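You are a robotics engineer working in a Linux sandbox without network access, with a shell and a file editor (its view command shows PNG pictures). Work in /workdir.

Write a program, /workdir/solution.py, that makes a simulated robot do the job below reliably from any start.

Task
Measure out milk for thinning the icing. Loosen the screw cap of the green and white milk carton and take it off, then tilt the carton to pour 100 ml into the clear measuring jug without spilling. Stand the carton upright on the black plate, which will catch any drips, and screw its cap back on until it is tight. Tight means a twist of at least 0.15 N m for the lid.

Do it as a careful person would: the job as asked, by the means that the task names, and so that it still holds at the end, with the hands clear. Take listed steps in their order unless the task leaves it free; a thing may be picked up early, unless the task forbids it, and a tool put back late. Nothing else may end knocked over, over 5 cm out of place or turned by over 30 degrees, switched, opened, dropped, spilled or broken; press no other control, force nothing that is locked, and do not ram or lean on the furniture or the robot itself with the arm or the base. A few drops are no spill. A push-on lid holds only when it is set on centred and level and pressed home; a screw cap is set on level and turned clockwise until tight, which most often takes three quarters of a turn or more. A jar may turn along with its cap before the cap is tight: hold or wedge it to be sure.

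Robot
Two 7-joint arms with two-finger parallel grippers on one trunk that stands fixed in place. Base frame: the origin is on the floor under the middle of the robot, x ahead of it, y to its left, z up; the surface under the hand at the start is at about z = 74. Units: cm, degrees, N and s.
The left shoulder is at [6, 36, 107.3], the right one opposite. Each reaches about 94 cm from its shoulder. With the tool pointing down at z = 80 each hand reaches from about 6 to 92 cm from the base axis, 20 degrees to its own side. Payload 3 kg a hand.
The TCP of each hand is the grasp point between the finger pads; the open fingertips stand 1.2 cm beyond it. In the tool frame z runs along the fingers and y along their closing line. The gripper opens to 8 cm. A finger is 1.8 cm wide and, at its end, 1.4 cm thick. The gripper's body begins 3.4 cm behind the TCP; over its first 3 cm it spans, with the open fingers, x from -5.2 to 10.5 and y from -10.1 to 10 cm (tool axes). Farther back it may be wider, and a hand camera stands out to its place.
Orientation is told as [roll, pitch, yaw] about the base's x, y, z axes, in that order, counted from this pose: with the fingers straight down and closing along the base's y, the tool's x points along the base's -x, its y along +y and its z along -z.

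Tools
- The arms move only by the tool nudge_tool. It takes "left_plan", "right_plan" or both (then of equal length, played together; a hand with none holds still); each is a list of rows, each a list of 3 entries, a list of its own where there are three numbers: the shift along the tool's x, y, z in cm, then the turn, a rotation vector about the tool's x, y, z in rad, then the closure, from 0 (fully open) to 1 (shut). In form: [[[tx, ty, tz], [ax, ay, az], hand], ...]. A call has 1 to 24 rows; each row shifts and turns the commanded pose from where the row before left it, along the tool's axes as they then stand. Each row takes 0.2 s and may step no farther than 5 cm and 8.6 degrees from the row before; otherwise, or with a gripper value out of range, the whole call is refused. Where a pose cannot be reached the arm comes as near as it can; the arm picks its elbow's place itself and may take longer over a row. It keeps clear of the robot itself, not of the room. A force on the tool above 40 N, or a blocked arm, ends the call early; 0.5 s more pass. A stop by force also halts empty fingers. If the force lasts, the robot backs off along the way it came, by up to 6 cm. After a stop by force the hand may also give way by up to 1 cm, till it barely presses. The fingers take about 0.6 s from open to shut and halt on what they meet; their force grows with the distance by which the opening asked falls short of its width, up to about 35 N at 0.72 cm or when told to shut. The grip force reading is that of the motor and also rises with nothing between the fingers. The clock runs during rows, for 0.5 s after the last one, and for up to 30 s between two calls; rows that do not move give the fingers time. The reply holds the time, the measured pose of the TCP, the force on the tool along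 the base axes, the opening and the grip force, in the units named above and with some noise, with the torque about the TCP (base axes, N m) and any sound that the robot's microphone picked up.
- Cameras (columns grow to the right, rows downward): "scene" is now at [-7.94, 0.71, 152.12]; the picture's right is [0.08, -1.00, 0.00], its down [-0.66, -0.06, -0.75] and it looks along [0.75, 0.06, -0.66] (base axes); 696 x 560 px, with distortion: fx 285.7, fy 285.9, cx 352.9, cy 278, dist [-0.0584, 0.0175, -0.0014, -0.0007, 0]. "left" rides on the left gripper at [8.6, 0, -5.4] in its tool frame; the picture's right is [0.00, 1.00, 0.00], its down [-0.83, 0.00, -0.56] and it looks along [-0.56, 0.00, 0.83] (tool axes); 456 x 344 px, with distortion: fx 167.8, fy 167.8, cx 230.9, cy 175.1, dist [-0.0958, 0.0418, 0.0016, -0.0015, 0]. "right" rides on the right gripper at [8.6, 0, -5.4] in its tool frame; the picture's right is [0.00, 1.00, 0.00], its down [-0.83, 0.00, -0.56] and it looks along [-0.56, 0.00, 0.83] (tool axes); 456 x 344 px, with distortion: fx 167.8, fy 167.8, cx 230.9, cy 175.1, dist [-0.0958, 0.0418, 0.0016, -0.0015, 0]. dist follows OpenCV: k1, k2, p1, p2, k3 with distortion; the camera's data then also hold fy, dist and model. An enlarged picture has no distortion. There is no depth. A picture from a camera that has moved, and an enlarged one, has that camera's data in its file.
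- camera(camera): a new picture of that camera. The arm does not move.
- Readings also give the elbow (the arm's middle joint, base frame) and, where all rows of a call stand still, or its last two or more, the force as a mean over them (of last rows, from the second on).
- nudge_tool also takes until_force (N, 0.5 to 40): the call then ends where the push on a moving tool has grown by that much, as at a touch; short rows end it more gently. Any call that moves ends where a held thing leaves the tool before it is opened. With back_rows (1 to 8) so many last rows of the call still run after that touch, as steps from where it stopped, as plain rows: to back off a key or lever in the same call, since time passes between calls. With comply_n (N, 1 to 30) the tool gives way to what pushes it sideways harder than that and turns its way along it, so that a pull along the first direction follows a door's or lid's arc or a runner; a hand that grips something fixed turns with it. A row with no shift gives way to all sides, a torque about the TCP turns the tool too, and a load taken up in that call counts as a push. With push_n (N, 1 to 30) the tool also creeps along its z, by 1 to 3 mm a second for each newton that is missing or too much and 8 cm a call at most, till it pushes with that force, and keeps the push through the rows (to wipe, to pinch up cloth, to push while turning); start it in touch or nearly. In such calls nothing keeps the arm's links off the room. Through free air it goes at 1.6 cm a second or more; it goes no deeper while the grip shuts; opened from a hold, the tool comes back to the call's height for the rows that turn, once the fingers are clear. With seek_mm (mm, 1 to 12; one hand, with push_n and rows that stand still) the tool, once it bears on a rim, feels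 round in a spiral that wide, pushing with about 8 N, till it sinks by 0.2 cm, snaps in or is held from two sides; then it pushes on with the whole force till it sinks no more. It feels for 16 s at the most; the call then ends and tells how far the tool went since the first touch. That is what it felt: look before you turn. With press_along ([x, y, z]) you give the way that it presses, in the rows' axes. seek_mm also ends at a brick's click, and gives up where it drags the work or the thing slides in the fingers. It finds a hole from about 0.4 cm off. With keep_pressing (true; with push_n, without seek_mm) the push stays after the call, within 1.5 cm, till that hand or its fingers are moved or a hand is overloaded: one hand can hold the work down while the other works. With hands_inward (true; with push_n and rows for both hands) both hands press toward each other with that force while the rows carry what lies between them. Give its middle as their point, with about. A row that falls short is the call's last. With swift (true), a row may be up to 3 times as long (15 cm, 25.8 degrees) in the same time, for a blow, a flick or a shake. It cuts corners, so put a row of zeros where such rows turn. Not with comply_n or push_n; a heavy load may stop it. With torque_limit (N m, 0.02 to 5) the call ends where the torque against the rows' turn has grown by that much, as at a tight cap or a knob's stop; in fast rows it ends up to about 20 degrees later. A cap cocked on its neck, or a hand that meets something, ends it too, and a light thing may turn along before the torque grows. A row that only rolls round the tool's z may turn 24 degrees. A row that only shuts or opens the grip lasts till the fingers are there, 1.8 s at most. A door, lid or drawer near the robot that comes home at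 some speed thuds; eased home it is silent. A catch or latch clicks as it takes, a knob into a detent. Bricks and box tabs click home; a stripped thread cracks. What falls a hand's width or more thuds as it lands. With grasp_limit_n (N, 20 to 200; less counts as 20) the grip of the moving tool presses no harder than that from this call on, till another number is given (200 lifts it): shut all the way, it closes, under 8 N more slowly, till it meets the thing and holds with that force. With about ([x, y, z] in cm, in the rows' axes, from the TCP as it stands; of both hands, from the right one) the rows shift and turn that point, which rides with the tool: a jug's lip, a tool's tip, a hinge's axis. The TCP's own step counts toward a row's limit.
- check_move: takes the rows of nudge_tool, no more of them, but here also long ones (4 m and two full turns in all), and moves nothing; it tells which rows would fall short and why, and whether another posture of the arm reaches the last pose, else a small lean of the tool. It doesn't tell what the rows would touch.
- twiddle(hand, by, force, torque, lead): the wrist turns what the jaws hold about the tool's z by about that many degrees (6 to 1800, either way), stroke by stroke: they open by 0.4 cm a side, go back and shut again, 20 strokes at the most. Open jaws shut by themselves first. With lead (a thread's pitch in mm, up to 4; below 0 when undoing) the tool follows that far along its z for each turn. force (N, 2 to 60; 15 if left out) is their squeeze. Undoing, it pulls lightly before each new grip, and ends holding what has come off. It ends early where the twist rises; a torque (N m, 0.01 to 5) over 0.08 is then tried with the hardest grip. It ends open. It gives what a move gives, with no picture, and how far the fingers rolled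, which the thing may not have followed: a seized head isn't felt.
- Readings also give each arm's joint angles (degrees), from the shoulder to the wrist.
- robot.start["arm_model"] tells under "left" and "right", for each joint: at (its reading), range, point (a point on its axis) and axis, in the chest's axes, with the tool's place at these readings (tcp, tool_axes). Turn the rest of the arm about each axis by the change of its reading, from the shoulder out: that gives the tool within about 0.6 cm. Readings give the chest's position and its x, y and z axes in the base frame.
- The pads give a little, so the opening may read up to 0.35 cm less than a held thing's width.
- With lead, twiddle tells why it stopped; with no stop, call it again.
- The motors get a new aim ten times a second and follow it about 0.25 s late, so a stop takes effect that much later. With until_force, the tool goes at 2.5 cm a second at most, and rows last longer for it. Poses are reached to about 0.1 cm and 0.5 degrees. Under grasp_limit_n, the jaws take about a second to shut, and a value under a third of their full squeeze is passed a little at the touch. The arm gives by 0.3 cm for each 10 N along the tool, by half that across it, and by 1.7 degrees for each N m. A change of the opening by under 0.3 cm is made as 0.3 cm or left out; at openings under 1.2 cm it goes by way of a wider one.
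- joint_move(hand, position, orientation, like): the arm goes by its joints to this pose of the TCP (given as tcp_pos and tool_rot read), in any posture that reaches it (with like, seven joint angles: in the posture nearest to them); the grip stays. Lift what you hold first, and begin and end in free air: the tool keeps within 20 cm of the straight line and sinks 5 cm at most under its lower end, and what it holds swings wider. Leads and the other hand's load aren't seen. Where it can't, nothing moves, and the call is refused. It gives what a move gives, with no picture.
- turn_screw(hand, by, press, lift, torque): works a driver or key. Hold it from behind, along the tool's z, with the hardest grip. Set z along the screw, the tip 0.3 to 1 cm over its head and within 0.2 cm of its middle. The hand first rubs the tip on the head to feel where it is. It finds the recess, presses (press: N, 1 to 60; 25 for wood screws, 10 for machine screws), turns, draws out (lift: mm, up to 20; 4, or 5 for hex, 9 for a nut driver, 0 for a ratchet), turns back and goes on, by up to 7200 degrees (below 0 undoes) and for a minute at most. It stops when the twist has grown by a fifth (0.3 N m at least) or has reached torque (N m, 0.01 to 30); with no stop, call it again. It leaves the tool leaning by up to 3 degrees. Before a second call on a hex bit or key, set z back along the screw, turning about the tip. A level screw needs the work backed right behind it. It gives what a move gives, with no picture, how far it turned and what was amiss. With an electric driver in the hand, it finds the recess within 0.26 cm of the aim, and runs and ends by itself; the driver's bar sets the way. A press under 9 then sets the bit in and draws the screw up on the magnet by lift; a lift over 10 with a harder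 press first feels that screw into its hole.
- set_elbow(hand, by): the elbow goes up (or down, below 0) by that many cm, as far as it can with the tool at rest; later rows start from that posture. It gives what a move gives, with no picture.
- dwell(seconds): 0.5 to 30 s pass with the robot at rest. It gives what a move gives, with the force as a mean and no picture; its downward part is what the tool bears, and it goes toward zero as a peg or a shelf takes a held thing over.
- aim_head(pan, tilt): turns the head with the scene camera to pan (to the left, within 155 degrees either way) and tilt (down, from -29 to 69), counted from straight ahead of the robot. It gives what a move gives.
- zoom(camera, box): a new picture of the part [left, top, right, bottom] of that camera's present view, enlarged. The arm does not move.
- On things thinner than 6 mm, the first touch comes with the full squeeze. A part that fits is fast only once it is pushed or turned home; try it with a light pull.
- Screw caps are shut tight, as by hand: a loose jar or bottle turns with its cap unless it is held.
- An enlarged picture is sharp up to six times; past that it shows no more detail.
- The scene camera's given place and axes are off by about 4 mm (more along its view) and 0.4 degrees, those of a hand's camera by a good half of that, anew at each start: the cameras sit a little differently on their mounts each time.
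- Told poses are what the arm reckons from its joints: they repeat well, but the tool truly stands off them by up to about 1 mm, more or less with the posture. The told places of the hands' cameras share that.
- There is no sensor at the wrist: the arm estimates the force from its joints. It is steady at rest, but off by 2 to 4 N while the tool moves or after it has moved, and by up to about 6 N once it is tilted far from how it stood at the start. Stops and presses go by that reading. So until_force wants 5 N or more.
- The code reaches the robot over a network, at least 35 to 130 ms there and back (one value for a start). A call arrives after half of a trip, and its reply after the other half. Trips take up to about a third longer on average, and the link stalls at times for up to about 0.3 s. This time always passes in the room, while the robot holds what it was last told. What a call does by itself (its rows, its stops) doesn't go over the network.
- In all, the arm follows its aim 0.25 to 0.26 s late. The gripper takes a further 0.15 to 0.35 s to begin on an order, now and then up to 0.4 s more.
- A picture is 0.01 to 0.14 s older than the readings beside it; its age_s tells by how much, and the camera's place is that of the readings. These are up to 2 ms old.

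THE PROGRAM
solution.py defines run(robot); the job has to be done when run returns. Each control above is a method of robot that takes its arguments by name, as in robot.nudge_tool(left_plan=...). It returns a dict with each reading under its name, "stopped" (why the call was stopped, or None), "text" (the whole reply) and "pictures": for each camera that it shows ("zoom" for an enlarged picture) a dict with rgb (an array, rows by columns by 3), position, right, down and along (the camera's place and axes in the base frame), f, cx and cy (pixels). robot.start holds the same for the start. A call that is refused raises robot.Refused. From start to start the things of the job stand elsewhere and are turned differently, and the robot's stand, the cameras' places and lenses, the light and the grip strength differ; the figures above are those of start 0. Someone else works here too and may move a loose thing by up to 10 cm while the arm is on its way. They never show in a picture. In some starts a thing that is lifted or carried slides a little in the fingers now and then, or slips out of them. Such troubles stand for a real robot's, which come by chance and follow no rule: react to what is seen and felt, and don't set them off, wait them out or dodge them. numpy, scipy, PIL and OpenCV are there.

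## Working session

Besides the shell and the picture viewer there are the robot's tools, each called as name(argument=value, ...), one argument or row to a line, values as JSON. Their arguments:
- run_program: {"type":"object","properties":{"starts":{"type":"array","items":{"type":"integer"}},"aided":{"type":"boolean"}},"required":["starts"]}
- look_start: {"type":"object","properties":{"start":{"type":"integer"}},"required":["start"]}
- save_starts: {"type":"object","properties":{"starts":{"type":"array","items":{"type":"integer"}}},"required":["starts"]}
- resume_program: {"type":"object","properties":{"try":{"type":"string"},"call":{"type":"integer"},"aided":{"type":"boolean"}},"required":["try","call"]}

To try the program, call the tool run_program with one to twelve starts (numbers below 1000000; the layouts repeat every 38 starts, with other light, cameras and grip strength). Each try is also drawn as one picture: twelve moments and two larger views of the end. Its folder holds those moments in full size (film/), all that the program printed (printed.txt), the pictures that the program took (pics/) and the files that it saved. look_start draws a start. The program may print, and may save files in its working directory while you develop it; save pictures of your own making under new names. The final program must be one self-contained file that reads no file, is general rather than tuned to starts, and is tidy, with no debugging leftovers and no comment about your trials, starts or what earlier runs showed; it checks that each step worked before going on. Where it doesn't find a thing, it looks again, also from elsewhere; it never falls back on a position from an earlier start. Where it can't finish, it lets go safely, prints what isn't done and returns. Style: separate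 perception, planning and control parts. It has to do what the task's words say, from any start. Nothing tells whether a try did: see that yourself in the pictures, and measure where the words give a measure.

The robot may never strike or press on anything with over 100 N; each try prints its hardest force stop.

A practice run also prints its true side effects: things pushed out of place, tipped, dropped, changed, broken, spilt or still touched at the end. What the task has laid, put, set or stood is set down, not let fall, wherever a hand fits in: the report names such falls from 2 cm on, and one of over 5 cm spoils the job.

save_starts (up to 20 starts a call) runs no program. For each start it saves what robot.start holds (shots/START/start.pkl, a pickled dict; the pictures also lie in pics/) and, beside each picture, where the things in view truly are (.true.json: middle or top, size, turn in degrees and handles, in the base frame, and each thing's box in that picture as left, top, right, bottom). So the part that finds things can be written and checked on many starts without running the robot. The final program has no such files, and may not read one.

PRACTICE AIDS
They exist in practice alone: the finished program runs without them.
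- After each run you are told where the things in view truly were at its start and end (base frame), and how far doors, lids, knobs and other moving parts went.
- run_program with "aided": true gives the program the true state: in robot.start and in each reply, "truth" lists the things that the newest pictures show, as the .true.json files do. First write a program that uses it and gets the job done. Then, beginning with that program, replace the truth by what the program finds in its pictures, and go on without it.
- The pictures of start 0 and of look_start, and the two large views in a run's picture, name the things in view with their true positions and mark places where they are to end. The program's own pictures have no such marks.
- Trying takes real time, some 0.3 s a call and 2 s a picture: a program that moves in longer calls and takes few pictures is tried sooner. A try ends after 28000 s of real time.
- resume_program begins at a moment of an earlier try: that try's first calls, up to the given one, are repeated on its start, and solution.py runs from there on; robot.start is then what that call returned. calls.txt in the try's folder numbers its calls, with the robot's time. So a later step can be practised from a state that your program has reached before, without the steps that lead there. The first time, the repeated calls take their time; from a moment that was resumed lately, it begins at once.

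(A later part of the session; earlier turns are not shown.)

```bash
cd /workdir; sed -n 420,490p src/b_see.py; cat src/c_plan.py | head -260
```

```text
    score = np.zeros(len(headings))
    for view in views:
        own = foot_in([view])
        shown = handle_score(view, foot if own is None or np.linalg.norm(own - foot) > 1.5 else own, headings)
        score += maximum_filter1d(shown, 5, mode="wrap") + shown / 4
    SCORE[0] = score  # DBG
    return Jug(foot, float(wrap(headings[score.argmax()])))


def handle_score(view, foot, headings):
    """How well a band like the handle shows at each heading, and the red scale a quarter turn from it."""
    out, across = towards(headings)[:, None], towards(headings + 90)[:, None]
    line = foot + HANDLE_LINE[:, :1] * out + HANDLE_LINE[:, 1:] * Z
    along = np.gradient(line, axis=1)
    aside, thick = unit(np.cross(along, line - view.eye)), unit(np.cross(along, across))
    half = np.hypot(HANDLE_HALF_WIDTH * (aside * across).sum(-1), 0.45 * (aside * thick).sum(-1))[..., None]
    clear = view.blurred(view.clear, foot, 0.1)
    falls = [view.sample(clear, line + side * (half + 0.35) * aside) - view.sample(clear, line + side * (half - 0.25) * aside)
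             for side in (1, -1)]
    band = (np.minimum(*wall_like(falls)).clip(-0.1) * view.sees(line)).mean(1)
    heights = np.linspace(1.5, 12.5, 110)
    scale = ring(foot + heights[:, None] * Z, jug_radius(heights), headings[:, None] - 85)
    warmth = view.blurred(view.warmth, foot, 0.04)
    red = view.sample(warmth, scale) - gaussian_filter1d(view.sample(warmth, scale), 4, axis=1)
    marks = (np.clip(red / 0.03 - 0.3, 0, 1) * view.sees(scale)).mean(1)
    PARTS.append((band, gaussian_filter1d(marks, 5, mode="wrap")))  # DBG
    return band + 2 * gaussian_filter1d(marks, 5, mode="wrap")


class LevelGauge:
    """Reads the milk in the jug from a low side view, against a picture from before the pour."""
    DEPTHS = np.arange(-0.8, 3.0, 0.02)

    def __init__(self, view, jug):
        self.facing = heading_of(view.eye - jug.foot)
        ways = np.array([towards(self.facing + 90), Z])

        def cost(shift):
            return -self.base_contrast(view, jug.foot + shift @ ways)

        shifts = np.array(list(itertools.product(np.arange(-1.5, 1.51, 0.1), np.arange(-0.7, 1.11, 0.06))))
        fit = best_of(cost, sorted(shifts, key=cost)[:3], (0.1, 0.05))
        self.foot, self.contrast = jug.foot + fit.x @ ways, -fit.fun      # the foot as this camera has it
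        depths = self.DEPTHS[:, None]
        self.far_wall = ring(self.foot + (JUG_FLOOR + depths[..., None]) * Z, JUG_FLOOR_RADIUS + JUG_FLARE * depths,
                             self.facing + np.linspace(130, 230, 120))
        self.empty = [view.sample(layer, self.far_wall) for layer in (view.warmth, view.grey)]

    def base_contrast(self, view, foot):
        """How well the dark line round the jug's floor and its two sides show for a jug at foot."""
        def shade(height, radius, headings):
            return view.sample(view.grey, ring(foot + np.asarray(height)[..., None] * Z, radius, self.facing + headings))

        near, sides, heights = np.linspace(-75, 75, 50), np.array([-83, 83]), np.linspace(0.6, 3.4, 12)[:, None]
        floor = shade(0.2, JUG_FLOOR_RADIUS + 0.06, near) - shade(0.34, JUG_FLOOR_RADIUS - 0.04, near)
        walls = shade(heights, jug_radius(heights) + 0.08, sides) - shade(heights, jug_radius(heights) - 0.37, sides)
        return float(floor.mean() + 0.7 * walls.mean())

    def read(self, view):
        """The milk's volume in ml, from the depth up to which it hides the far wall."""
        warmer, brighter = (view.sample(layer, self.far_wall) - empty
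                            for layer, empty in zip((view.warmth, view.grey), self.empty))
        milk = np.where(brighter - np.median(brighter) > 0.4, 0.025, np.clip(warmer, -0.07, 0.07)).mean(1)
        broad, fine = (-gaussian_filter1d(milk, width, order=1) * 2.5 * width for width in (11, 4))
        level = self.DEPTHS[broad.argmax()]
        if broad.max() < 0.008:
            return 0.0
        depth = max(0.0, self.DEPTHS[np.where(np.abs(self.DEPTHS - level) < 0.15, fine, -1).argmax()] - 0.02)
        return float(np.pi * depth * (JUG_FLOOR_RADIUS + JUG_FLARE * depth / 2) ** 2)
# ==================================================================== PLANNING
GRIP_HEIGHT = 8.5           # of the right hand's grasp above the carton's foot
HIGH_GRIP = 20.3            # the same, for a grasp over the jug's rim
GRIP_SHORT = 0.45           # the grasp point stays this far short of the carton's axis
STAND_OFF = 9.0             # the right hand comes down this far from the grasp
READY_Z = 114.0             # at this height the level hand clears everything
CARRY_GAP = 4.5             # under the carton's foot while it is carried
WAIT_GAP = 3.0              # the carton waits this far from where its tilt begins
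LOOK_GAP = 6.0              # the left hand looks at the cap or the neck from this far above
LOOKOUT_Z = 122.0           # of the left camera while it looks at the jug or the plate
PICK_HEIGHT = 0.7           # of the left hand's grasp point above the middle of the lying cap
GAUGE_HEIGHT = 10.5         # of the left camera above the table while it reads the level
GAUGE_TILT = 45.0           # no milk flows up to this tilt
MAX_TILT = 97.0
SAFE_GAP = 1.0              # least planned distance from any thing
ARM_GAP = 3.0               # least planned distance between the arms
ELBOW_OPEN = 36.0           # the elbow's angle near which the arm is stretched out

# Tilt, the lip's distance short of the jug's axis, the lip's height above the table.
POUR_TRACK = np.array([(0, 20.0, 27.8), (20, 13.5, 27.0), (30, 10.0, 26.0), (40, 6.0, 24.8), (50, 2.5, 23.7),
                       (55, 1.2, 23.2), (60, 0.0, 22.9), (65, -1.2, 22.6), (70, -1.5, 21.7), (75, -1.5, 20.9),
                       (80, -1.5, 20.0), (85, -1.5, 19.3), (90, -1.5, 18.7), (100, -1.0, 18.4)])
POUR_ASIDE = 0.8            # the lip stays this far to the hand's side of the jug's axis

HAND_POINTS = np.vstack([box_surface((-2.4, -10.1, -10.0), (2.4, 10.1, -3.4), 1.7),
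                         box_surface((-3.2, -5.0, -10.0), (3.2, 5.0, -5.0), 3.4),
                         box_surface((7.0, -1.6, -7.6), (10.6, 1.6, -3.4), 2.2),
                         box_surface((-0.9, -5.6, -3.4), (0.9, 5.6, 1.2), 2.3)])
CARTON_POINTS = box_surface((-CARTON_HALF, -CARTON_HALF, 0), (CARTON_HALF, CARTON_HALF, CARTON_TOP), 1.4)
HAND_BALLS = np.array([(0, y, -6.7, 4.3) for y in (-7, -3.5, 0, 3.5, 7)] + [(8.8, 0, -5.5, 2.8), (0, 0, -1, 3.0)])


def level_hand(heading):
    """Fingers level and along the heading, camera on top."""
    ahead = towards(heading)
    return np.c_[Z, np.cross(ahead, Z), ahead]


def down_hand(yaw):
    return turn(Z, yaw) @ FINGERS_DOWN


def grasp_pose(foot, heading, height, back=0.0):
    return pose(foot + height * Z - (GRIP_SHORT + back) * towards(heading), level_hand(heading))


def hold_at(height):
    """The carton's pose in the right hand's axes; the carton's own x runs along the fingers."""
    return np.linalg.inv(grasp_pose(np.zeros(3), 0.0, height))


def raised_to(matrix, z):
    return pose(at_height(place_of(matrix), z), matrix[:3, :3])


def standing_pose(foot, heading, hold):
    """The right hand's pose that has the carton upright at foot."""
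    return pose(foot, turn(Z, heading)) @ np.linalg.inv(hold)


def pouring_pose(jug, heading, side, hold, tilt, short, height):
    """The right hand's pose that has the carton tilted toward the jug, from its left (side 1) or right (-1)."""
    ahead = towards(heading)
    lip = jug.foot + short * towards(heading + 90 * side) - POUR_ASIDE * ahead + height * Z
    rotation = turn(ahead, side * tilt) @ level_hand(heading)
    return pose(lip - rotation @ carry(hold, (0, -side * LIP_RADIUS, LIP_HEIGHT)), rotation)


@dataclass
class PourTrack:
    """Where the lip goes as the carton tilts: rows as in POUR_TRACK."""
    heading: float
    side: int
    rows: np.ndarray
    detour: float           # how far it strays from the usual track where milk may flow

    @classmethod
    def around(cls, jug, heading, side, hold):
        """The usual track, drawn back or raised where the hand or the carton would come near the jug."""
        body = np.vstack([HAND_POINTS, carry(hold, CARTON_POINTS)])
        rows, detour = [], 0.0
        for tilt, short, height in POUR_TRACK:
            weight = np.interp(tilt, (50, 70), (0.3, 1.5))
            changes = itertools.product((0, 0.7, 1.5, 2.5, 4), (0, 0.6, 1.2, 2, 3))
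            for back, up in sorted(changes, key=lambda change: weight * change[0] + change[1]):
                hand = pouring_pose(jug, heading, side, hold, tilt, short + back, height + up)
                if jug.distance(carry(hand, body)).min() >= SAFE_GAP + 0.3:
                    break
            else:
                return None
            rows.append((tilt, short + back, height + up))
            if 60 < tilt <= 90:
                detour = max(detour, weight * back + up)
        return cls(heading, side, np.array(rows), detour)

    def pose_at(self, jug, hold, tilt):
        short, height = (np.interp(tilt, self.rows[:, 0], self.rows[:, i]) for i in (1, 2))
        return pouring_pose(jug, self.heading, self.side, hold, tilt, short, height)


def carton_holds(tilt):
    """How much milk stays in the carton at this tilt."""
    width = 2 * CARTON_HALF - 0.1
    behind_lip = np.linspace(LIP_HEIGHT - CARTON_TOP, LIP_HEIGHT, 200)
    depth = np.clip(width / 2 - LIP_RADIUS + behind_lip / np.tan(np.radians(tilt)), 0, width)
    return float(depth.mean() * width * CARTON_TOP)


def tilt_to_pour(tilt, ml):
    """The tilt at which the carton holds so much less than at this one."""
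    tilts = np.arange(MAX_TILT, GAUGE_TILT - 10, -0.5)
    return float(np.interp(carton_holds(tilt) - ml, [carton_holds(t) for t in tilts], tilts))


def viewing_pose(eye, target, raised=8.0):
    """A hand's pose with its camera at eye and the target that many degrees from the
    picture's middle, on the side away from the fingers."""
    sight = target - eye
    rise = np.degrees(np.arctan2(sight[2], np.hypot(sight[0], sight[1])))
    rotation = turn(Z, heading_of(sight)) @ turn(Y, CAMERA_LEAN - 90 - rise - raised) @ FINGERS_DOWN
    return pose(eye - rotation @ CAMERA_PLACE, rotation)


LEFT_PARK = pose((33.0, 50.0, 120.0), down_hand(0.0))
SURVEY_POSES = {"left": viewing_pose(np.array([42.0, 26.0, 124.0]), np.array([63.0, -2.0, 80.0]), 14.0),
                "right": viewing_pose(np.array([42.0, -34.0, 124.0]), np.array([64.0, -22.0, 80.0]), 14.0)}


class Arm:
    """Kinematics and a coarse shape of one arm."""

    def __init__(self, start, hand):
        model, chest = start["arm_model"][hand], np.array(start["chest position"])
        self.home = np.array(model["at"])
        self.low, self.high = np.array(model["range"]).T
        self.low[3] = ELBOW_OPEN
        self.points = np.array(model["point"]) + chest
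        self.axes = unit(np.array(model["axis"]))
        axes = Rotation.from_matrix(np.array(model["tool_axes"]).T).as_matrix()
        self.tool = pose(np.array(model["tcp"]) + chest, axes)
        self.shoulder = self.points[0]

    def forward(self, joints):
        """The tool's pose, and a point and the direction of each joint's axis."""
        rotation, shift = np.eye(3), np.zeros(3)
        points, axes = np.empty((7, 3)), np.empty((7, 3))
        for i in range(7):
            points[i], axes[i] = rotation @ self.points[i] + shift, rotation @ self.axes[i]
            step = turn(axes[i], joints[i] - self.home[i])
            rotation, shift = step @ rotation, step @ (shift - points[i]) + points[i]
        return pose(shift, rotation) @ self.tool, points, axes

    def solve(self, goal, joints, rounds=12):
        """The joint angles for a pose, by the least motion from joints; None if there are none."""
        joints = np.array(joints, float)
        for _ in range(rounds):
            tool, points, axes = self.forward(joints)
            error = np.r_[(place_of(goal) - place_of(tool)) / 30, rotation_vector(goal[:3, :3] @ tool[:3, :3].T)]
            if np.linalg.norm(error) < 3e-3:
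                return joints
            jacobian = np.vstack([np.cross(axes, place_of(tool) - points).T / 30, axes.T])
            change = jacobian.T @ np.linalg.solve(jacobian @ jacobian.T + 1e-3 * np.eye(6), error)
            joints = np.clip(joints + np.degrees(change) * min(1, 0.4 / np.abs(change).max()), self.low, self.high)
        return None

    def freedom(self, joints):
        """Degrees left to the nearest joint limit."""
        return float(np.minimum(joints - self.low, self.high - joints).min())

    def follow(self, joints, route):
        """The postures along a route of poses; None where a joint comes near its limit."""
        postures, last = [np.array(joints, float)], self.forward(joints)[0]
        least = min(4.0, self.freedom(postures[0]) - 0.5)
        for goal in route:
            for step in between(last, goal, 4.0, 10.0):
                postures.append(self.solve(step, postures[-1]))
                if postures[-1] is None or self.freedom(postures[-1]) < least:
                    return None
            last = goal
        return postures

    def shape(self, joints, hold=None, fine=False):
        """Balls (x, y, z, radius) that cover the links, the hand and a held carton."""
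        tool, points, axes = self.forward(joints)
        wrist, across, fingers = points[4], axes[5], tool[:3, 2]
        forearm = axes[4] * np.sign(axes[4] @ (wrist - points[3]))
        centres = [points[2], points[3], wrist]
        centres += [wrist - back * forearm for back in (22, 29, 36)]
        centres += [wrist - back * forearm + 7 * across for back in (0, 6, 12, 17)]
        centres += [points[6] - back * fingers for back in (4, 8, 12.5)]
        balls = [np.c_[centres, [7.5, 7.5, 5.5] + [6.5] * 3 + [5.7] * 4 + [5.2] * 3]]
        parts = [(tool, HAND_POINTS if fine else HAND_BALLS)]
        if hold is not None:
            parts.append((tool @ hold, CARTON_POINTS if fine else CARTON_BALLS))
        for frame, part in parts:
            balls.append(np.c_[carry(frame, part[:, :3]), np.zeros(len(part)) if fine else part[:, 3]])
        return np.vstack(balls)

    def sweep(self, postures, hold=None, fine=False):
        return np.vstack([self.shape(joints, hold, fine) for joints in postures])


def gap_to(things, balls):
    return min(float((thing.distance(balls[:, :3]) - balls[:, 3]).min()) for thing in things)


def gap_between(balls, others):
    spans = np.linalg.norm(balls[:, None, :3] - others[None, :, :3], axis=-1)
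    return float((spans - balls[:, None, 3] - others[None, :, 3]).min())


def spread(spots, costs, apart):
    """The spots, the cheapest first, less those near to a cheaper one."""
    kept = []
    for spot in spots[np.argsort(costs)]:
        if all(np.linalg.norm(spot - other) >= apart for other in kept):
            kept.append(spot)
    return kept


def headroom(balls):
    return float((balls[:, 2] - balls[:, 3]).min()) - TABLE


@dataclass
class Grasp:
    heading: float
    height: float
    ready: np.ndarray       # the posture above the place where the hand comes down
    holding: np.ndarray     # the posture at the grasp
    merit: float


@dataclass
class Carry:
    heading: float
    route: list
    postures: list
    merit: float


@dataclass
class Pour:
    track: PourTrack
    route: list             # to the place where the carton waits beside the jug
    waiting: np.ndarray     # the posture there
    tilting: list           # the postures from the tilt at which the level must be in view
    merit: float


class Planner:
    """Chooses grasps and routes that are within reach and clear of the things."""

    def __init__(self, start):
        self.left, self.right = Arm(start, "left"), Arm(start, "right")
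        self.parked_joints = self.left.solve(LEFT_PARK, (-20, -25, 0, 130, 0, 75, -20), 40)
        self.parked = self.left.shape(self.parked_joints)

    def comfort(self, postures, gap):
        """Room to the joint limits and to the things, each counted up to what is ample."""
```

```bash
cd /workdir; sed -n 261,505p src/c_plan.py; cat dev/dbg.py
```

```text
        return min(min(self.right.freedom(joints) for joints in postures), 20.0) / 8 + min(gap, 3.0)

    def left_bearing(self, spot):
        return heading_of(spot - self.left.shoulder)

    def over_cap(self, foot):
        """The left arm's posture over the cap of a carton at foot; None if it can't work there."""
        bearing, joints = self.left_bearing(foot), None
        for height in (CAP_TOP + LOOK_GAP, CAP_TOP):
            seed = (-bearing, 20, 0, 90, 0, 60, -45) if joints is None else joints
            joints = self.left.solve(pose(foot + height * Z, down_hand(bearing - 45)), seed, 40)
            if joints is None or self.left.freedom(joints) < 3:
                return None
        return joints

    def arms_apart(self, foot, right_joints):
        left_joints = self.over_cap(foot)
        if left_joints is None:
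            return -np.inf
        return gap_between(self.left.shape(left_joints), self.right.shape(right_joints))

    def grasps(self, carton, things, height):
        """The side grasps of the standing carton that can be made, the best first."""
        bearing, found = heading_of(carton.foot - self.right.shoulder), []
        for heading in carton.yaw + np.arange(0, 360, 90):
            aside = wrap(heading - bearing)
            if abs(aside) > 135:
                continue
            goal, back = (grasp_pose(carton.foot, heading, height, b) for b in (0.0, STAND_OFF))
            bent = 180 - max(30, abs(aside))
            for swivel, wrist in itertools.product((-50, -30, -10, 15), (-bent, bent, 0)):
                holding = self.right.solve(goal, (bearing - 0.7 * swivel, 40, swivel, 120, wrist, 60, 0), 40)
                postures = None if holding is None else self.right.follow(holding, [back, raised_to(back, READY_Z)])
                if postures is None:
                    continue
                balls = self.right.sweep(postures, fine=True)
                gap = gap_to(things, balls)
                apart = gap_between(self.right.sweep(postures[::3]), self.parked)
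                if gap >= SAFE_GAP and headroom(balls) > 2.5 and apart >= ARM_GAP:
                    merit = self.comfort(postures, gap) - abs(swivel + 20) / 60
                    found.append(Grasp(wrap(heading), height, postures[-1], holding, merit))
        return sorted(found, key=lambda grasp: -grasp.merit)

    def transfer(self, joints, hold, goal, things):
        """The lowest clear way to take the upright carton to the hand's pose goal: route, postures, gap."""
        start = self.right.forward(joints)[0]
        needed = min(SAFE_GAP + 0.5, gap_to(things, self.right.shape(joints, hold, True)) - 0.2)
        for under, drawn_in in itertools.product((CARRY_GAP, JUG_HEIGHT + 3.0), (0.0, 8.0, -8.0, 16.0, 24.0)):
            ends = [shifted(end, max(0.0, TABLE + under - place_of(end @ hold)[2]) * Z) for end in (start, goal)]
            middle = blend(*ends, 0.5)
            middle = shifted(middle, drawn_in * towards(heading_of(self.right.shoulder - place_of(middle))))
            route = [ends[0], middle, ends[1], goal]
            postures = self.right.follow(joints, route)
            if postures is None and drawn_in == 0:
                return None
            if postures is not None:
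                gap = gap_to(things, self.right.sweep(postures[1:], hold, fine=True))
                if gap >= needed:
                    return route, postures, gap
        return None

    def pours(self, joints, hold, jug):
        """The ways to bring the carton beside the jug and tilt it there, the best first."""
        bearing, found = heading_of(jug.foot - self.right.shoulder), []
        for side, heading in itertools.product((1, -1), bearing + np.arange(-110, -10, 8)):
            track = PourTrack.around(jug, heading, side, hold)
            if track is None:
                continue
            tilts = [track.pose_at(jug, hold, tilt) for tilt in np.arange(0, 96, 5)]
            way = self.transfer(joints, hold, shifted(tilts[0], WAIT_GAP * towards(heading + 90 * side)), [jug])
            postures = way and self.right.follow(way[1][-1], tilts)
            if not postures:
                continue
            gap = gap_to([jug], self.right.sweep(postures, hold, fine=True))
            if gap >= SAFE_GAP - 0.2:
                merit = self.comfort(way[1] + postures, 2 * gap) - len(way[1]) / 30 - track.detour
                tilting = [q for q in postures if self.right.forward(q)[0][2, 0] < np.cos(np.radians(GAUGE_TILT - 1))]
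                found.append(Pour(track, way[0], way[1][-1], tilting, merit))
        return sorted(found, key=lambda pour: -pour.merit)

    def left_way(self, left_joints, route, right_balls):
        """How far the left arm stays from the right one along a route, and from its joint limits."""
        postures = self.left.follow(left_joints, route)
        if postures is None:
            return -np.inf, 0.0
        apart = gap_between(self.left.sweep(postures[:0:-2]), right_balls)
        return apart, min(self.left.freedom(joints) for joints in postures)

    def gauge_route(self, left_joints, jug, plate, pour, hold):
        """The left hand's way to a place from where it sees the jug's base while milk may flow."""
        waiting = self.right.shape(pour.waiting, hold)
        moving = np.vstack([waiting, self.right.sweep(pour.tilting[::3], hold)])
        skin = self.right.sweep(pour.tilting[::2], hold, fine=True)
        skin = skin[skin[:, 2] - skin[:, 3] < TABLE + GAUGE_HEIGHT + 2]
        level, best = jug.foot + 2.2 * Z, (-np.inf, None)
        for direction, distance in itertools.product(np.arange(50, 150, 8), (38.0, 44.0, 50.0)):
            eye = jug.foot + distance * towards(direction) + GAUGE_HEIGHT * Z
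            seen = ring(level, JUG_FOOT_RADIUS, heading_of(eye - level) + np.array([90, 135, 180, 225, 270]))
            sight = (seen + np.linspace(0, 0.8, 17)[:, None, None] * (eye - seen)).reshape(-1, 3)
            view = gap_between(np.c_[sight, np.zeros(len(sight))], skin)
            low_sight = np.linspace(ring(jug.foot, JUG_FOOT_RADIUS, heading_of(eye - level)), eye, 20)
            if eye[0] < 30 or view < 1.0 or plate.distance(low_sight).min() < 0.3:
                continue
            goal = viewing_pose(eye, level)
            route = [raised_to(goal, READY_Z), goal]
            apart, freedom = self.left_way(left_joints, route, moving)
            if apart >= ARM_GAP:
                merit = min(view, 2.5) + min(apart, 8) / 3 + min(freedom, 20) / 8 - distance / 8
                best = max(best, (merit, route), key=lambda option: option[0])
        return best[1]

    def pour_with_gauge(self, joints, hold, jug, plate):
        """The best pour whose level the left camera can read, and the left hand's way for that."""
        for pour in self.pours(joints, hold, jug)[:8]:
            route = self.gauge_route(self.parked_joints, jug, plate, pour, hold)
            if route is not None:
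                return pour, route
        return None, None

    def lookouts(self, left_joints, targets, right_balls):
        """Ways for the left hand to high places from where it sees the targets, the best first."""
        centre, found = targets.mean(0), []
        inward = heading_of(self.left.shoulder - centre)
        start = self.left.forward(left_joints)[0]
        for distance, aside in itertools.product((14.0, 26.0, 38.0, 50.0, 62.0), (-70, -45, -20, 0, 25)):
            eye = at_height(centre, LOOKOUT_Z) + distance * towards(inward + aside)
            route = [raised_to(start, max(start[2, 3], READY_Z)), viewing_pose(eye, centre, 12.0)]
            apart, freedom = self.left_way(left_joints, route, right_balls)
            if apart >= ARM_GAP:
                seen = 1 - hidden(eye, targets, right_balls).mean()
                found.append((10 * seen - distance / 12 + min(apart, 8) / 5 + min(freedom, 20) / 10, route))
        return [route for _, route in sorted(found, key=lambda option: -option[0])]

    def set_downs(self, joints, hold, foot, things, asides):
        """The ways to stand the held carton at foot and withdraw the hand, the best first."""
        bearing, found = heading_of(foot - self.right.shoulder), []
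        for heading in bearing + asides:
            goal = standing_pose(foot, heading, hold)
            way = self.transfer(joints, hold, goal, things)
            back = shifted(goal, -STAND_OFF * towards(heading))
            leaving = way and self.right.follow(way[1][-1], [back, raised_to(back, READY_Z)])
            if not leaving:
                continue
            balls = self.right.sweep(leaving, fine=True)
            gap = min(way[2], gap_to(things, balls))
            if gap >= SAFE_GAP and headroom(balls) > 2.5:
                merit = self.comfort(way[1] + leaving, gap) - abs(wrap(heading - bearing + 40)) / 60
                found.append(Carry(heading, way[0], way[1], merit))
        return sorted(found, key=lambda way: -way.merit)

    def onto_plate(self, joints, hold, plate, jug):
        """The way to stand the carton on the plate, as near its middle as the arms reach."""
        inward = towards(heading_of(self.right.shoulder - plate.foot))
        for offset in (0.0, 1.2, 1.8, 2.4, 3.0):
            foot = plate.foot + offset * inward + PLATE_FLOOR * Z
            for way in self.set_downs(joints, hold, foot, [jug], np.r_[-100:-30:8, -28:-4:4]):
                if self.arms_apart(foot, way.postures[-1]) >= ARM_GAP:
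                    return way
        return None

    def onto_free_spot(self, joints, hold, jug, plate, room):
        """The way to stand the carton on bare table nearby, where both hands can work on it."""
        now = place_of(self.right.forward(joints)[0] @ hold)
        spots = np.array([(x, y, TABLE) for x in np.arange(44, 72, 1.5) for y in np.arange(-24, 22, 1.5)])
        spots = spots[(room(spots) > 5.2) & (jug.distance(spots + 8 * Z) > 10)]
        spots = spots[np.linalg.norm((spots - self.left.shoulder)[:, :2], axis=1) < 72]
        for spot in spread(spots, np.linalg.norm(spots - now, axis=1), 3.5)[:16]:
            for way in self.set_downs(joints, hold, spot, [jug, plate], np.r_[-70:-10:10, 20:110:10]):
                if self.working_grasps(Carton(spot, way.heading), jug, plate):
                    return way
        return None

    def working_grasps(self, carton, jug, plate):
        """The low grasps with the wrist turned over, as pouring needs, that let the left hand at the cap."""
        return [grasp for grasp in self.grasps(carton, [jug, plate], GRIP_HEIGHT)
                if grasp.holding[4] < -20 and self.arms_apart(carton.foot, grasp.holding) >= ARM_GAP]

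    def choose_grasp(self, carton, jug, plate, to_pour, to_plate):
        """A grasp for the rest of the job and True; else one to shift the carton first and False."""
        hold, best = hold_at(GRIP_HEIGHT), (-np.inf, None)
        for grasp in self.working_grasps(carton, jug, plate)[:4]:
            if not to_pour:
                if not to_plate or self.onto_plate(grasp.holding, hold, plate, jug) is not None:
                    return grasp, True
                continue
            pour = self.pour_with_gauge(grasp.holding, hold, jug, plate)[0]
            if pour is not None and self.onto_plate(pour.waiting, hold, plate, jug) is not None:
                best = max(best, (pour.merit + grasp.merit / 2, grasp), key=lambda option: option[0])
                if pour.track.detour == 0:
                    break
        if best[1] is not None:
            return best[1], True
        for height in (GRIP_HEIGHT, HIGH_GRIP):
            for grasp in self.grasps(carton, [jug, plate], height):
                return grasp, False
        return None, False

    def down_to(self, left_joints, cap, things, right_balls, yaws=None):
        """The left hand's way, over the things and straight down, to its grasp of a cap lying at
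        that place; None if there is none from which the camera sees the cap."""
        start, best = self.left.forward(left_joints)[0], (-np.inf, None)
        level = max(start[2, 3], TABLE + CAP_TOP + LOOK_GAP)
        for yaw in self.left_bearing(cap) + np.arange(-120, 121, 30) if yaws is None else yaws:
            goal = pose(cap + PICK_HEIGHT * Z, down_hand(yaw))
            sight = np.linspace(cap + Z, carry(goal, CAMERA_PLACE) + LOOK_GAP * Z, 8)
            if min(thing.distance(np.vstack([carry(goal, HAND_POINTS), sight])).min() for thing in things) < 2 * SAFE_GAP:
                continue
            route = [raised_to(start, level), raised_to(goal, level), goal]
            postures = self.left.follow(left_joints, route)
            if postures is not None:
                apart = gap_between(self.left.sweep(postures[:0:-2]), right_balls)
                gap = gap_to(things, self.left.sweep(postures[:0:-2], fine=True))
                if apart >= ARM_GAP and gap >= SAFE_GAP:
                    merit = min(apart, 8) / 4 + min(gap, 4) + min(self.left.freedom(postures[-1]), 30) / 10 - len(postures) / 10
                    best = max(best, (merit, route), key=lambda option: option[0])
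        return best[1]

    def to_cap_spot(self, left_joints, right_joints, hold, carton, jug, plate, room):
        """The left hand's way to stand the cap on bare table, if it can be where the hand also
        gets at it once the carton is held on the plate."""
        spots = np.array([(x, y, TABLE) for x in np.arange(44, 80, 1.0) for y in np.arange(-20, 35, 1.0)])
        spots = spots[(room(spots) > 3.5) & (carton.distance(spots + Z) > 4.5) & (jug.distance(spots + 8 * Z) > 9)]
        costs = np.linalg.norm(spots - carton.foot, axis=1) / 8 - np.minimum(room(spots), 6)
        spots = spread(spots + CAP_HEIGHT / 2 * Z, costs, 4.0)[:30]
        now = ([carton, jug], self.right.shape(right_joints))
        later = None if hold is None else self.onto_plate(right_joints, hold, plate, jug)
        if later is not None:
            stood = Carton(place_of(later.route[-1] @ hold), later.heading)
            for spot in spots:
                route = self.down_to(left_joints, spot, *now)
                if route and self.down_to(self.parked_joints, spot, [stood, jug], self.right.shape(later.postures[-1])):
                    return route
        return next(filter(None, (self.down_to(left_joints, spot, *now) for spot in spots)), None)

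    def swing_gap(self, start, end, things):
        """How far the right arm stays from the things when it goes by its joints."""
        return gap_to(things, self.right.sweep(np.linspace(start, end, 12)))

    def parking_gap(self, left_joints, right_balls):
        """How far the left arm stays from the right one when it parks by its joints."""
        return gap_between(self.left.sweep(np.linspace(left_joints, self.parked_joints, 12)), right_balls)




# ===== development layer =====
import pickle, time as _time, traceback
np.set_printoptions(precision=2, suppress=True, linewidth=220)
LOG=[]; JOB=[None]; VERBOSE=True
def _T():
    T={}
    for t in JOB[0].rig.state.get('truth',[]):
        if t['name']=='side plate' and t['size'][0]<19.5 or t['name']=='side plate' and t['centre'][1]>36: continue
        if t['name']=='lid' and t['size'][0]>4: continue
        T[t['name']]=t
    return T
LAST={}
def T(name):
    LAST.update(_T()); return LAST[name]
def true_carton():
    c=T('milk carton'); return Carton(at_height(c['centre'],c['foot_top_z'][0]),c['yaw'])
def true_jug():
    j=T('measuring jug'); return Jug(at_height(j['centre'],74)-1.75*towards(j['yaw']),j['yaw'])
def true_plate(): return Plate(at_height(T('side plate')['centre'],74))
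_call=Rig.call
def call(self,name,**kw):
    r=_call(self,name,**kw)
    if 'truth' in r: LAST.update(_T())
    if r.get('pictures'):
        fr=[f.name for f in traceback.extract_stack()]; fr=fr[fr.index('run')+1:] if 'run' in fr else fr
        j=JOB[0]
        LOG.append(dict(stack=fr,camera=kw.get('camera'),kind=name,truth=copy.deepcopy(LAST),t=self.state['time_s'],tools={h:self.tool(h) for h in self.closure},
            joints={h:self.joints(h) for h in self.closure},opening={h:self.opening(h) for h in self.closure},blocked=j.obstacles(kw.get('camera')),hold=j.hold,tilt=j.tilt,
            jug=j.jug and (j.jug.foot,j.jug.handle),carton=j.carton and (j.carton.foot,j.carton.yaw),plate=j.plate and j.plate.foot,cap=j.cap,offsets=self.offsets))
    elif name!='dwell':
        h=kw.get('hand') or ('left' if 'left_plan' in kw else 'right')
        if name!='aim_head' and (VERBOSE or r['stopped'] or name!='nudge_tool'):
            ex=[l for l in r['text'].split('\n') if not l.startswith(('left_','right_','chest','head','time_s','left joints','right joints'))]
            print('   ',name,r['time_s'],h,r[h+'_tcp_pos'],'q',np.round(r[h+'_joint angles']).astype(int),'F',r.get(h+'_mean force',r[h+'_ft_force']),'M',r[h+'_moment'],'o',r[h+'_opening'],ex or '')
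    return r
Rig.call=call
def _trace(cls,name,show=None):
    f=getattr(cls,name)
    def g(self,*a,**k):
        try: r=f(self,*a,**k)
        except Exception as e:
            if not getattr(e,'seen',0): print('!!',name,repr(e))
            e.seen=1; raise
        print('%6.1f'%JOB[0].rig.state['time_s'],name,show(self,a,r) if show else ''); return r
    setattr(cls,name,g)
def _tr(*names):
    o=[]
    for n in names:
        if n in LAST: t=LAST[n]; o.append('%s %s y%d t%d z%s'%(n[:4],t['centre'][:2],t['yaw'],t['tilt'],t['foot_top_z']))
    return ' TRUE '+'; '.join(o) if o else ''
_trace(Job,'survey',lambda s,a,r:'%s %s %s'%(s.carton,s.jug,s.plate)+_tr('milk carton','measuring jug','side plate'))
_trace(Job,'close_in',lambda s,a,r:'%s h%.1f -> %s %s'%(s.carton,a[1],r,s.rig.opening('right'))+_tr('milk carton'))
_trace(Job,'look_at_carton',lambda s,a,r:'%s %s'%(r,s.carton)+_tr('milk carton'))
_trace(Job,'look_at_jug',lambda s,a,r:'%s same %s %s'%(r,r is s.jug,np.round(FALL,2))+_tr('measuring jug'))
_trace(Job,'look_at_plate',lambda s,a,r:'%s same %s'%(r,r is s.plate)+_tr('side plate'))
_trace(Job,'find_neck',lambda s,a,r:'%s'%s.carton+_tr('milk carton','lid'))
_cap=lambda s,a,r:'%s %s %s'%(r,None if s.cap is None else (place_of(s.cap),s.cap[:3,2]),np.round(FALL,3))+_tr('lid')
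for _n in ('look_at_cap','search_cap','pick_cap','put_cap_down','held_cap','unscrew','screw_on'): _trace(Job,_n,_cap)
_trace(Job,'set_down',lambda s,a,r:'%s'%s.carton+_tr('milk carton'))
_trace(Job,'shift_carton'); _trace(Job,'let_go'); _trace(Job,'recap',lambda s,a,r:_tr('milk carton','lid')); _trace(Job,'stands_on_plate',lambda s,a,r:r)
_trace(Job,'meter_out',lambda s,a,r:'%.1f ml at %.1f'%(s.poured,s.onset))
_trace(Job,'check_hold',lambda s,a,r:'foot %s change %.2f tilt %.1f'%(place_of(s.hold),FALL[0],s.tilt)+_tr('milk carton'))
_trace(LevelGauge,'read',lambda s,a,r:'%.1f ml tilt %.2f Fz %s'%(r,JOB[0].tilt,JOB[0].rig.state['right_mean force'][2]))
_trace(LevelGauge,'__init__',lambda s,a,r:'gauge contrast %.2f shift %s'%(s.contrast,s.foot-a[1].foot))
_trace(Planner,'pour_with_gauge',lambda s,a,r:r[0] and 'side %d heading %d detour %.1f'%(r[0].track.side,r[0].track.heading,r[0].track.detour))
def _ftrace(name):
    f=globals()[name]
    def g(*a,**k):
        r=f(*a,**k); print('       .',name,r,np.round(FALL,2)); return r
    globals()[name]=g
for _n in ('fit_face','neck_shown','cap_in_hand','find_jug'): _ftrace(_n)
def run(robot):
    job=Job(robot); JOB[0]=job
    try: job.run(); print('DONE')
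    except (Trouble, robot.Refused) as trouble:
        print(f"Not done: {', '.join(job.to_do.values())} ({trouble})")
        try: job.give_up()
        except Exception: traceback.print_exc()
    except Exception: print(traceback.format_exc()[-900:])
    pickle.dump(dict(log=LOG,arm_model=robot.start['arm_model'],chest=robot.start['chest position']),open('log.pkl','wb'))
    print('.'*2100); print('END',list(job.to_do.values()),'%.0f ml at %.1f'%(job.poured,job.onset),job.rig.state['time_s'])
```

```bash
cd /workdir; sed -n 1,390p src/d_act.py
```

```text
# ===================================================================== CONTROL
FREE_AIR = (4.0, 7.0)       # cm and degrees for each row of 0.2 s
CAREFUL = (2.0, 4.0)
CREEP = (0.8, 2.0)
SLIDE_LIMIT = 1.3           # a carton that has slid farther in the fingers is gripped anew
CAP_TORQUE = 0.3            # N m, twice what counts as tight
THREAD_PITCH = 3.0          # mm
CAP_CLOSURE = 0.38          # leaves the left fingers about a centimetre from either side of the cap


class Slipped(Exception):
    """The carton no longer sits in the fingers as the plan needs it."""


class Dropped(Trouble):
    """The cap has fallen out of the left hand."""


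class Rig:
    """The robot's controls, in terms of poses in the base frame."""

    def __init__(self, robot):
        self.robot, self.state = robot, dict(robot.start)
        self.closure = {"left": 0.0, "right": 0.0}
        self.cameras = {name: View(picture) for name, picture in robot.start["pictures"].items()}
        self.mounts = {hand: np.linalg.inv(self.tool(hand)) @ pose(self.cameras[hand].eye, self.cameras[hand].axes)
                       for hand in self.closure}
        self.offsets = {hand: camera_offset(self.cameras[hand], self.tool(hand)) for hand in self.closure}

    def call(self, name, **arguments):
        reply = getattr(self.robot, name)(**arguments)
        self.state.update(reply)
        return reply

    def tool(self, hand):
        rotation = Rotation.from_euler("xyz", self.state[hand + "_tool_rot"], degrees=True).as_matrix()
        return pose(self.state[hand + "_tcp_pos"], rotation @ FINGERS_DOWN)

    def joints(self, hand):
        return np.array(self.state[hand + "_joint angles"], float)

    def opening(self, hand):
        return float(self.state[hand + "_opening"])

    def play(self, hand, poses, **options):
        """One call with a row for each pose; tells why it stopped early, if it did."""
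        last, rows = self.tool(hand), []
        for goal in poses:
            step = np.linalg.inv(last) @ goal
            rows.append([place_of(step).tolist(), rotation_vector(step[:3, :3]).tolist(), self.closure[hand]])
            last = goal
        stop = self.call("nudge_tool", **{hand + "_plan": rows}, **options)["stopped"]
        if hand == "left" and self.closure[hand] == 1.0 and ("left the tool" in (stop or "") or self.opening(hand) < 0.8):
            raise Dropped("the cap fell")
        return stop

    def legs(self, hand, route, pace, rows=20):
        """The route cut into calls of evenly long rows, each eased in and out."""
        knots, marks = [self.tool(hand), *route], [0.0]
        for start, end in zip(knots, knots[1:]):
            distance, angle = separation(start, end)
            marks.append(marks[-1] + max(distance / pace[0], angle / pace[1], 1e-3))
        bounds = np.linspace(0, marks[-1], 1 + int(np.ceil(marks[-1] / rows)))
        for begin, end in zip(bounds, bounds[1:]):
            count = int(np.ceil(end - begin))
            speeds = np.r_[0.3, 0.7, np.ones(count - 2), 0.7, 0.3] if count > 2 else np.r_[0.5, np.ones(count - 1), 0.5]
            places = np.interp(begin + (end - begin) * np.cumsum(speeds) / speeds.sum(), marks, np.arange(len(knots)))
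            spans = np.minimum(places.astype(int), len(route) - 1)
            yield [blend(knots[i], knots[i + 1], place - i) for i, place in zip(spans, places)]

    def travel(self, hand, route, pace=FREE_AIR, **options):
        """Moves through the poses; tells why it stopped early, if it did."""
        for leg in self.legs(hand, route, pace):
            stop = self.play(hand, leg, **options)
            if stop:
                return stop
            distance, angle = separation(self.tool(hand), leg[-1])
            if distance > 0.8 or angle > 3:
                return f"it fell {distance:.1f} cm and {angle:.0f} degrees short"
        return None

    def move(self, hand, route, pace=FREE_AIR):
        stop = self.travel(hand, route, pace)
        if stop:
            raise Trouble(f"the {hand} arm did not get through: {stop}")

    def grip(self, hand, closure):
        self.closure[hand] = closure
        self.call("nudge_tool", **{hand + "_plan": [[[0, 0, 0], [0, 0, 0], closure]] * 3})
        return self.opening(hand)

    def swing(self, hand, goal, posture):
        angles = roll_pitch_yaw(goal[:3, :3] @ FINGERS_DOWN)
        stop = self.call("joint_move", hand=hand, position=place_of(goal).tolist(), orientation=angles,
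                         like=np.asarray(posture).tolist())["stopped"]
        if stop:
            raise Trouble(f"the {hand} arm did not get through: {stop}")

    def wait(self, seconds):
        self.call("dwell", seconds=seconds)

    def view_of(self, camera, picture, blocked):
        view = View(picture, blocked)
        if camera in self.offsets:
            view.eye += self.tool(camera)[:3, :3] @ self.offsets[camera]
        return view

    def picture(self, camera, blocked=None):
        self.cameras[camera] = self.view_of(camera, self.call("camera", camera=camera)["pictures"][camera], blocked)
        return self.cameras[camera]

    def close_up(self, camera, points, blocked=None):
        """An enlarged picture of the part of the view that holds the points."""
        view = copy.copy(self.cameras[camera])
        if camera in self.mounts:
            mount = self.tool(camera) @ self.mounts[camera]
            view.eye, view.axes = place_of(mount), mount[:3, :3]
        pixels = np.clip(view.project(points), 0, view.size)
        half = view.size * np.clip((np.ptp(pixels, axis=0) / view.size).max(), 1 / 6, 1) / 2
        middle = np.clip((pixels.min(0) + pixels.max(0)) / 2, half, view.size - half)
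        box = [int(round(edge)) for edge in (*(middle - half), *(middle + half))]
        return self.view_of(camera, self.call("zoom", camera=camera, box=box)["pictures"]["zoom"], blocked)


def around(centre, radius, low, high):
    """Points that span an upright cylinder."""
    return np.vstack([ring(centre + height * Z, radius, np.arange(0, 360, 30)) for height in (low, high)])


class Job:
    def __init__(self, robot):
        self.rig, self.planner = Rig(robot), Planner(robot.start)
        self.carton = self.jug = self.plate = self.bare = None
        self.hold = self.watch = None       # while the right hand has the carton
        self.misses = 0                     # approaches in a row that did not find the carton's face
        self.track, self.tilt = None, 0.0   # while the carton is tilted
        self.onset = GAUGE_TILT             # the greatest tilt so far
        self.gauge, self.poured = None, 0.0
        self.cap = None                     # the cap's pose while it lies on the table
        self.to_do = {self.uncap: "take the cap off", self.pour: "pour 100 ml",
                      self.stand_on_plate: "stand the carton on the plate", self.recap: "screw the cap on tight"}

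    def run(self):
        self.survey()
        for step in list(self.to_do):
            self.with_carton_held(step)
        for _ in range(3):
            self.withdraw()
            if self.stands_on_plate():
                return
            self.to_do[self.stand_on_plate] = "stand the carton on the plate"
            self.with_carton_held(self.stand_on_plate)
        raise Trouble("the carton does not stay on the plate")

    def with_carton_held(self, step):
        for _ in range(6):
            try:
                if self.hold is None:
                    self.take_carton()
                step()
                del self.to_do[step]
                return
            except Slipped:
                self.let_go()
        raise Trouble("the carton keeps slipping")

    # ---------------------------------------------------------------- looking
    def right_balls(self):
        return self.planner.right.shape(self.rig.joints("right"), self.hold)

    def obstacles(self, camera):
        """Balls for all that may stand between a camera and the table."""
        balls = [self.planner.left.shape(self.rig.joints("left"))] if camera != "left" else []
        balls += [self.right_balls()] if camera != "right" else []
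        if camera != "scene":
            side = self.rig.opening(camera) / 2 + 0.7
            fingers = np.array([(0, y, z) for y in (-side, side) for z in (0.4, -1.2, -2.8)])
            balls.append(np.c_[carry(self.rig.tool(camera), fingers), np.full(len(fingers), 1.7)])
        return np.vstack(balls)

    def close_up(self, camera, points):
        return self.rig.close_up(camera, points, self.obstacles(camera))

    def ground(self, place):
        """The height of what a thing at that place stands on."""
        on_plate = np.linalg.norm(place[:2] - self.plate.foot[:2]) < PLATE_RADIUS - 1
        return TABLE + PLATE_FLOOR * on_plate

    def room(self, places):
        """How much free table lies round each of the places."""
        gaps = [self.bare(places), self.jug.distance(places + 8 * Z), self.plate.distance(places + Z)]
        if self.cap is not None:
            gaps.append(np.linalg.norm(places - place_of(self.cap), axis=1) - 3 * CAP_RADIUS)
        return np.min(gaps, axis=0)

    def survey(self):
        """Finds the carton, the jug and the plate, looking from other places if need be."""
        self.rig.call("aim_head", pan=-8.0, tilt=45.0)
        for shift in ((0, 0, 0), (9, 5, 4), (-4, -8, 6)):
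            for hand, goal in SURVEY_POSES.items():
                self.rise(hand)
                self.rig.move(hand, [shifted(goal, shift)])
            self.rig.picture("scene")
            views = [self.close_up("scene", WORK_CORNERS)]
            views += [self.rig.picture(hand, self.obstacles(hand)) for hand in SURVEY_POSES]
            carton = find_carton(views)
            if carton is None:
                continue
            for view in views:
                view.blocked = np.vstack([view.blocked, carton.balls()])
            plate, jug = find_plate(views), find_jug(views)
            if plate is None or jug is None:
                continue
            details = [self.close_up(camera, around(jug.foot, HANDLE_REACH + 2, 0, JUG_HEIGHT))
                       for camera in ("scene", "left", "right")]
            for view in details:
                view.blocked = np.vstack([view.blocked, carton.balls()])
            jug = fit_jug(details, jug)
            if jug is not None:
                self.jug, self.plate, self.bare = jug, plate, bare_table(views, carton)
                self.carton = Carton(at_height(carton.foot, self.ground(carton.foot)), carton.yaw)
                return
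        raise Trouble("the carton, the jug and the plate were not all found")

    def look_again(self, thing, radius, height, find, fit):
        """The jug or the plate, as the scene camera has it or else the left one from above."""
        outline, round_it = around(thing.foot, radius, 0, height), around(thing.foot, radius + 12, 0, height)
        found = find([self.close_up("scene", round_it)], thing.foot)
        if found is not None and np.linalg.norm(found.foot - thing.foot) < 1.8:
            return thing
        for attempt in range(4):
            self.park_left()
            routes = self.planner.lookouts(self.rig.joints("left"), outline, self.right_balls())
            if attempt >= len(routes):
                break
            self.rig.move("left", routes[attempt])
            found = find([self.close_up("left", round_it)], thing.foot)
            if found is not None:
                outline = around(found.foot, radius + 2, 0, height)
                found = fit([self.close_up(camera, outline) for camera in ("left", "scene")], found)
            if found is not None:
                return thing if np.linalg.norm(found.foot - thing.foot) < 1.2 else found
        return None

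    def look_at_jug(self):
        return self.look_again(self.jug, HANDLE_REACH, JUG_HEIGHT, find_jug, fit_jug)

    def look_at_plate(self):
        return self.look_again(self.plate, PLATE_RADIUS, PLATE_RIM, find_plate, fit_plate)

    def rise(self, hand):
        start = self.rig.tool(hand)
        if start[2, 3] < READY_Z - 0.5:
            self.rig.move(hand, [raised_to(start, READY_Z)])

    def park_left(self):
        """Out of the way, and in the posture that the plans start from."""
        rig, planner = self.rig, self.planner
        if np.abs(rig.joints("left") - planner.parked_joints).max() < 10:
            return
        self.rise("left")
        if planner.parking_gap(rig.joints("left"), self.right_balls()) < ARM_GAP:
            start = rig.tool("left")
            rig.move("left", [pose(place_of(blend(start, LEFT_PARK, 0.5)), start[:3, :3])])
        rig.swing("left", LEFT_PARK, planner.parked_joints)

    def unwind_left(self):
        """Turns the left hand about its fingers to the middle of its last joint's range."""
        start, by = self.rig.tool("left"), -20.0 - self.rig.joints("left")[6]
        if abs(by) > 45:
            self.rig.move("left", [start @ pose(np.zeros(3), turn(Z, -by * part)) for part in (0.5, 1)])

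    # ------------------------------------------------------------- the carton
    def take_carton(self):
        """Ends with a low grasp of the standing carton from which the rest of the job can be done."""
        self.park_left()
        for _ in range(10):
            needs = [step in self.to_do for step in (self.pour, self.stand_on_plate)]
            grasp, final = self.planner.choose_grasp(self.carton, self.jug, self.plate, *needs)
            if grasp is None:
                raise Trouble("no grasp of the carton is in reach")
            if self.grasp_carton(grasp):
                if final or not any(needs):
                    return
                self.shift_carton()
        raise Trouble("the carton could not be gripped")

    def grasp_carton(self, grasp):
        """False, with the hand up and clear, if the carton wasn't where the plan had it."""
        rig, planned, heading = self.rig, self.carton, grasp.heading
        ready = raised_to(grasp_pose(planned.foot, heading, grasp.height, STAND_OFF), READY_Z)
        if np.abs(rig.joints("right") - grasp.ready).max() > 12:
            clear = self.planner.swing_gap(rig.joints("right"), grasp.ready, [planned, self.jug]) > 4
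            if not clear:
                rig.move("right", [shifted(rig.tool("right"), 8 * Z)])
            rig.swing("right", ready if clear else shifted(ready, 10 * Z), grasp.ready)
        for z in (READY_Z, planned.foot[2] + CAP_TOP + LOOK_GAP):
            rig.move("right", [raised_to(grasp_pose(self.carton.foot, heading, grasp.height, STAND_OFF), z)])
            seen = self.look_at_carton()
            heading = grasp.heading + wrap(self.carton.yaw - grasp.heading, 90)
            if not seen or np.linalg.norm(self.carton.foot - planned.foot) > 1.2 or abs(heading - grasp.heading) > 6:
                self.rise("right")
                return False
        rig.move("right", [raised_to(grasp_pose(self.carton.foot, heading, grasp.height, STAND_OFF), z)])
        return self.close_in(heading, grasp.height, ((STAND_OFF, CAREFUL), (5.5, CREEP)))

    def close_in(self, heading, height, stages):
        """Grips the carton after a look at its face from each stand-off; else backs off and gives False."""
        rig, foot = self.rig, self.carton.foot
        for back, pace in stages:
            stop = rig.travel("right", [grasp_pose(foot, heading, height, back)], pace)
            foot = None if stop else fit_face(rig.picture("right"), foot, heading, max(0.5, 0.8 - 0.15 * self.misses))
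            if foot is None:
                self.misses += 1
                return self.back_off()
        self.carton, self.misses = Carton(foot, heading), 0
        route = [grasp_pose(foot, heading, height, back), grasp_pose(foot, heading, height)]
        if rig.travel("right", route, CREEP, until_force=8.0) or abs(rig.grip("right", 1.0) - 2 * CARTON_HALF) > 0.35:
            return self.back_off()
        self.hold = hold_at(height)
        self.watch = SlideWatch(rig.picture("right"), rig.tool("right"), self.hold)
        return True

    def look_at_carton(self):
        """From above, with the right camera; if it isn't in view there, by a new survey, and gives False."""
        rig = self.rig
        found = find_carton([rig.picture("right", self.obstacles("right"))], self.carton.foot)
        if found is not None:
            found = Carton(at_height(found.foot, self.ground(found.foot)), found.yaw)
            found = fit_carton([self.close_up("right", around(found.foot, 6.5, CARTON_TOP, CAP_TOP))], found)
        if found is None:
            self.clear_right()
            self.survey()
            self.park_left()
            return False
        self.carton = found
        return True

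    def clear_right(self):
        """Takes the empty right hand up and out of the way."""
        self.rig.move("right", [raised_to(self.rig.tool("right"), READY_Z + 6)])
        self.rig.swing("right", SURVEY_POSES["right"], (0, -20, 0, 125, 0, 80, 0))

    def back_off(self):
        """Opens the right hand and takes it back and up, away from the standing carton."""
        rig = self.rig
        rig.grip("right", 0.0)
        self.hold = self.watch = None
        tool = rig.tool("right")
        ahead = towards(heading_of(tool[:3, 2]))
        back = np.clip(STAND_OFF + GRIP_SHORT - (self.carton.foot - place_of(tool)) @ ahead, 0, STAND_OFF)
        clear = shifted(tool, -back * ahead)
        rig.move("right", [clear], CREEP)
        rig.move("right", [pose(at_height(place_of(clear), READY_Z), level_hand(heading_of(ahead)))])
        return False

    def check_hold(self, strict=True):
        """Measures how the carton sits in the fingers now."""
        rig = self.rig
        if abs(rig.opening("right") - 2 * CARTON_HALF) > 0.6:
            foot = place_of(rig.tool("right") @ self.hold)
            self.carton = Carton(at_height(foot, self.ground(foot)), self.carton.yaw)
            self.hold = self.watch = None
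            raise Slipped
        slide = self.watch and self.watch.slide(rig.picture("right"), rig.tool("right"))
        if slide is not None:
            self.hold = shifted(self.watch.hold, -slide * X)
        elif self.watch and self.track is None:       # it may have slid till it bears
            foot = place_of(rig.tool("right") @ self.hold)
            self.hold, self.watch = shifted(self.hold, -np.clip(foot[2] - self.ground(foot), 0, 6) * X), None
        if strict and (slide is None or slide > SLIDE_LIMIT):
            raise Slipped

    def carry_along(self, route, strict=True):
        """Carries the carton in short legs and looks after each how it sits."""
        for leg in self.rig.legs("right", route, CAREFUL, rows=7):
            stop = self.rig.play("right", leg)
            self.check_hold(strict)
            if stop or separation(self.rig.tool("right"), leg[-1])[0] > 1.5:
                raise Trouble(f"the carton did not get through: {stop or 'out of reach'}")

    def set_down(self, foot, heading):
        """Lowers the carton till it bears, and lets it settle between the opened fingers."""
        rig = self.rig
        goal = standing_pose(foot, heading, self.hold)
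        rig.move("right", [raised_to(goal, max(rig.tool("right")[2, 3], goal[2, 3]))], CREEP)
        lowest = shifted(goal, -(1.5 if self.watch else 7.5) * Z)
        for _ in range(3):
            if not rig.travel("right", [lowest], CREEP, until_force=7.0):
                raise Trouble("the carton met nothing to stand on")
```

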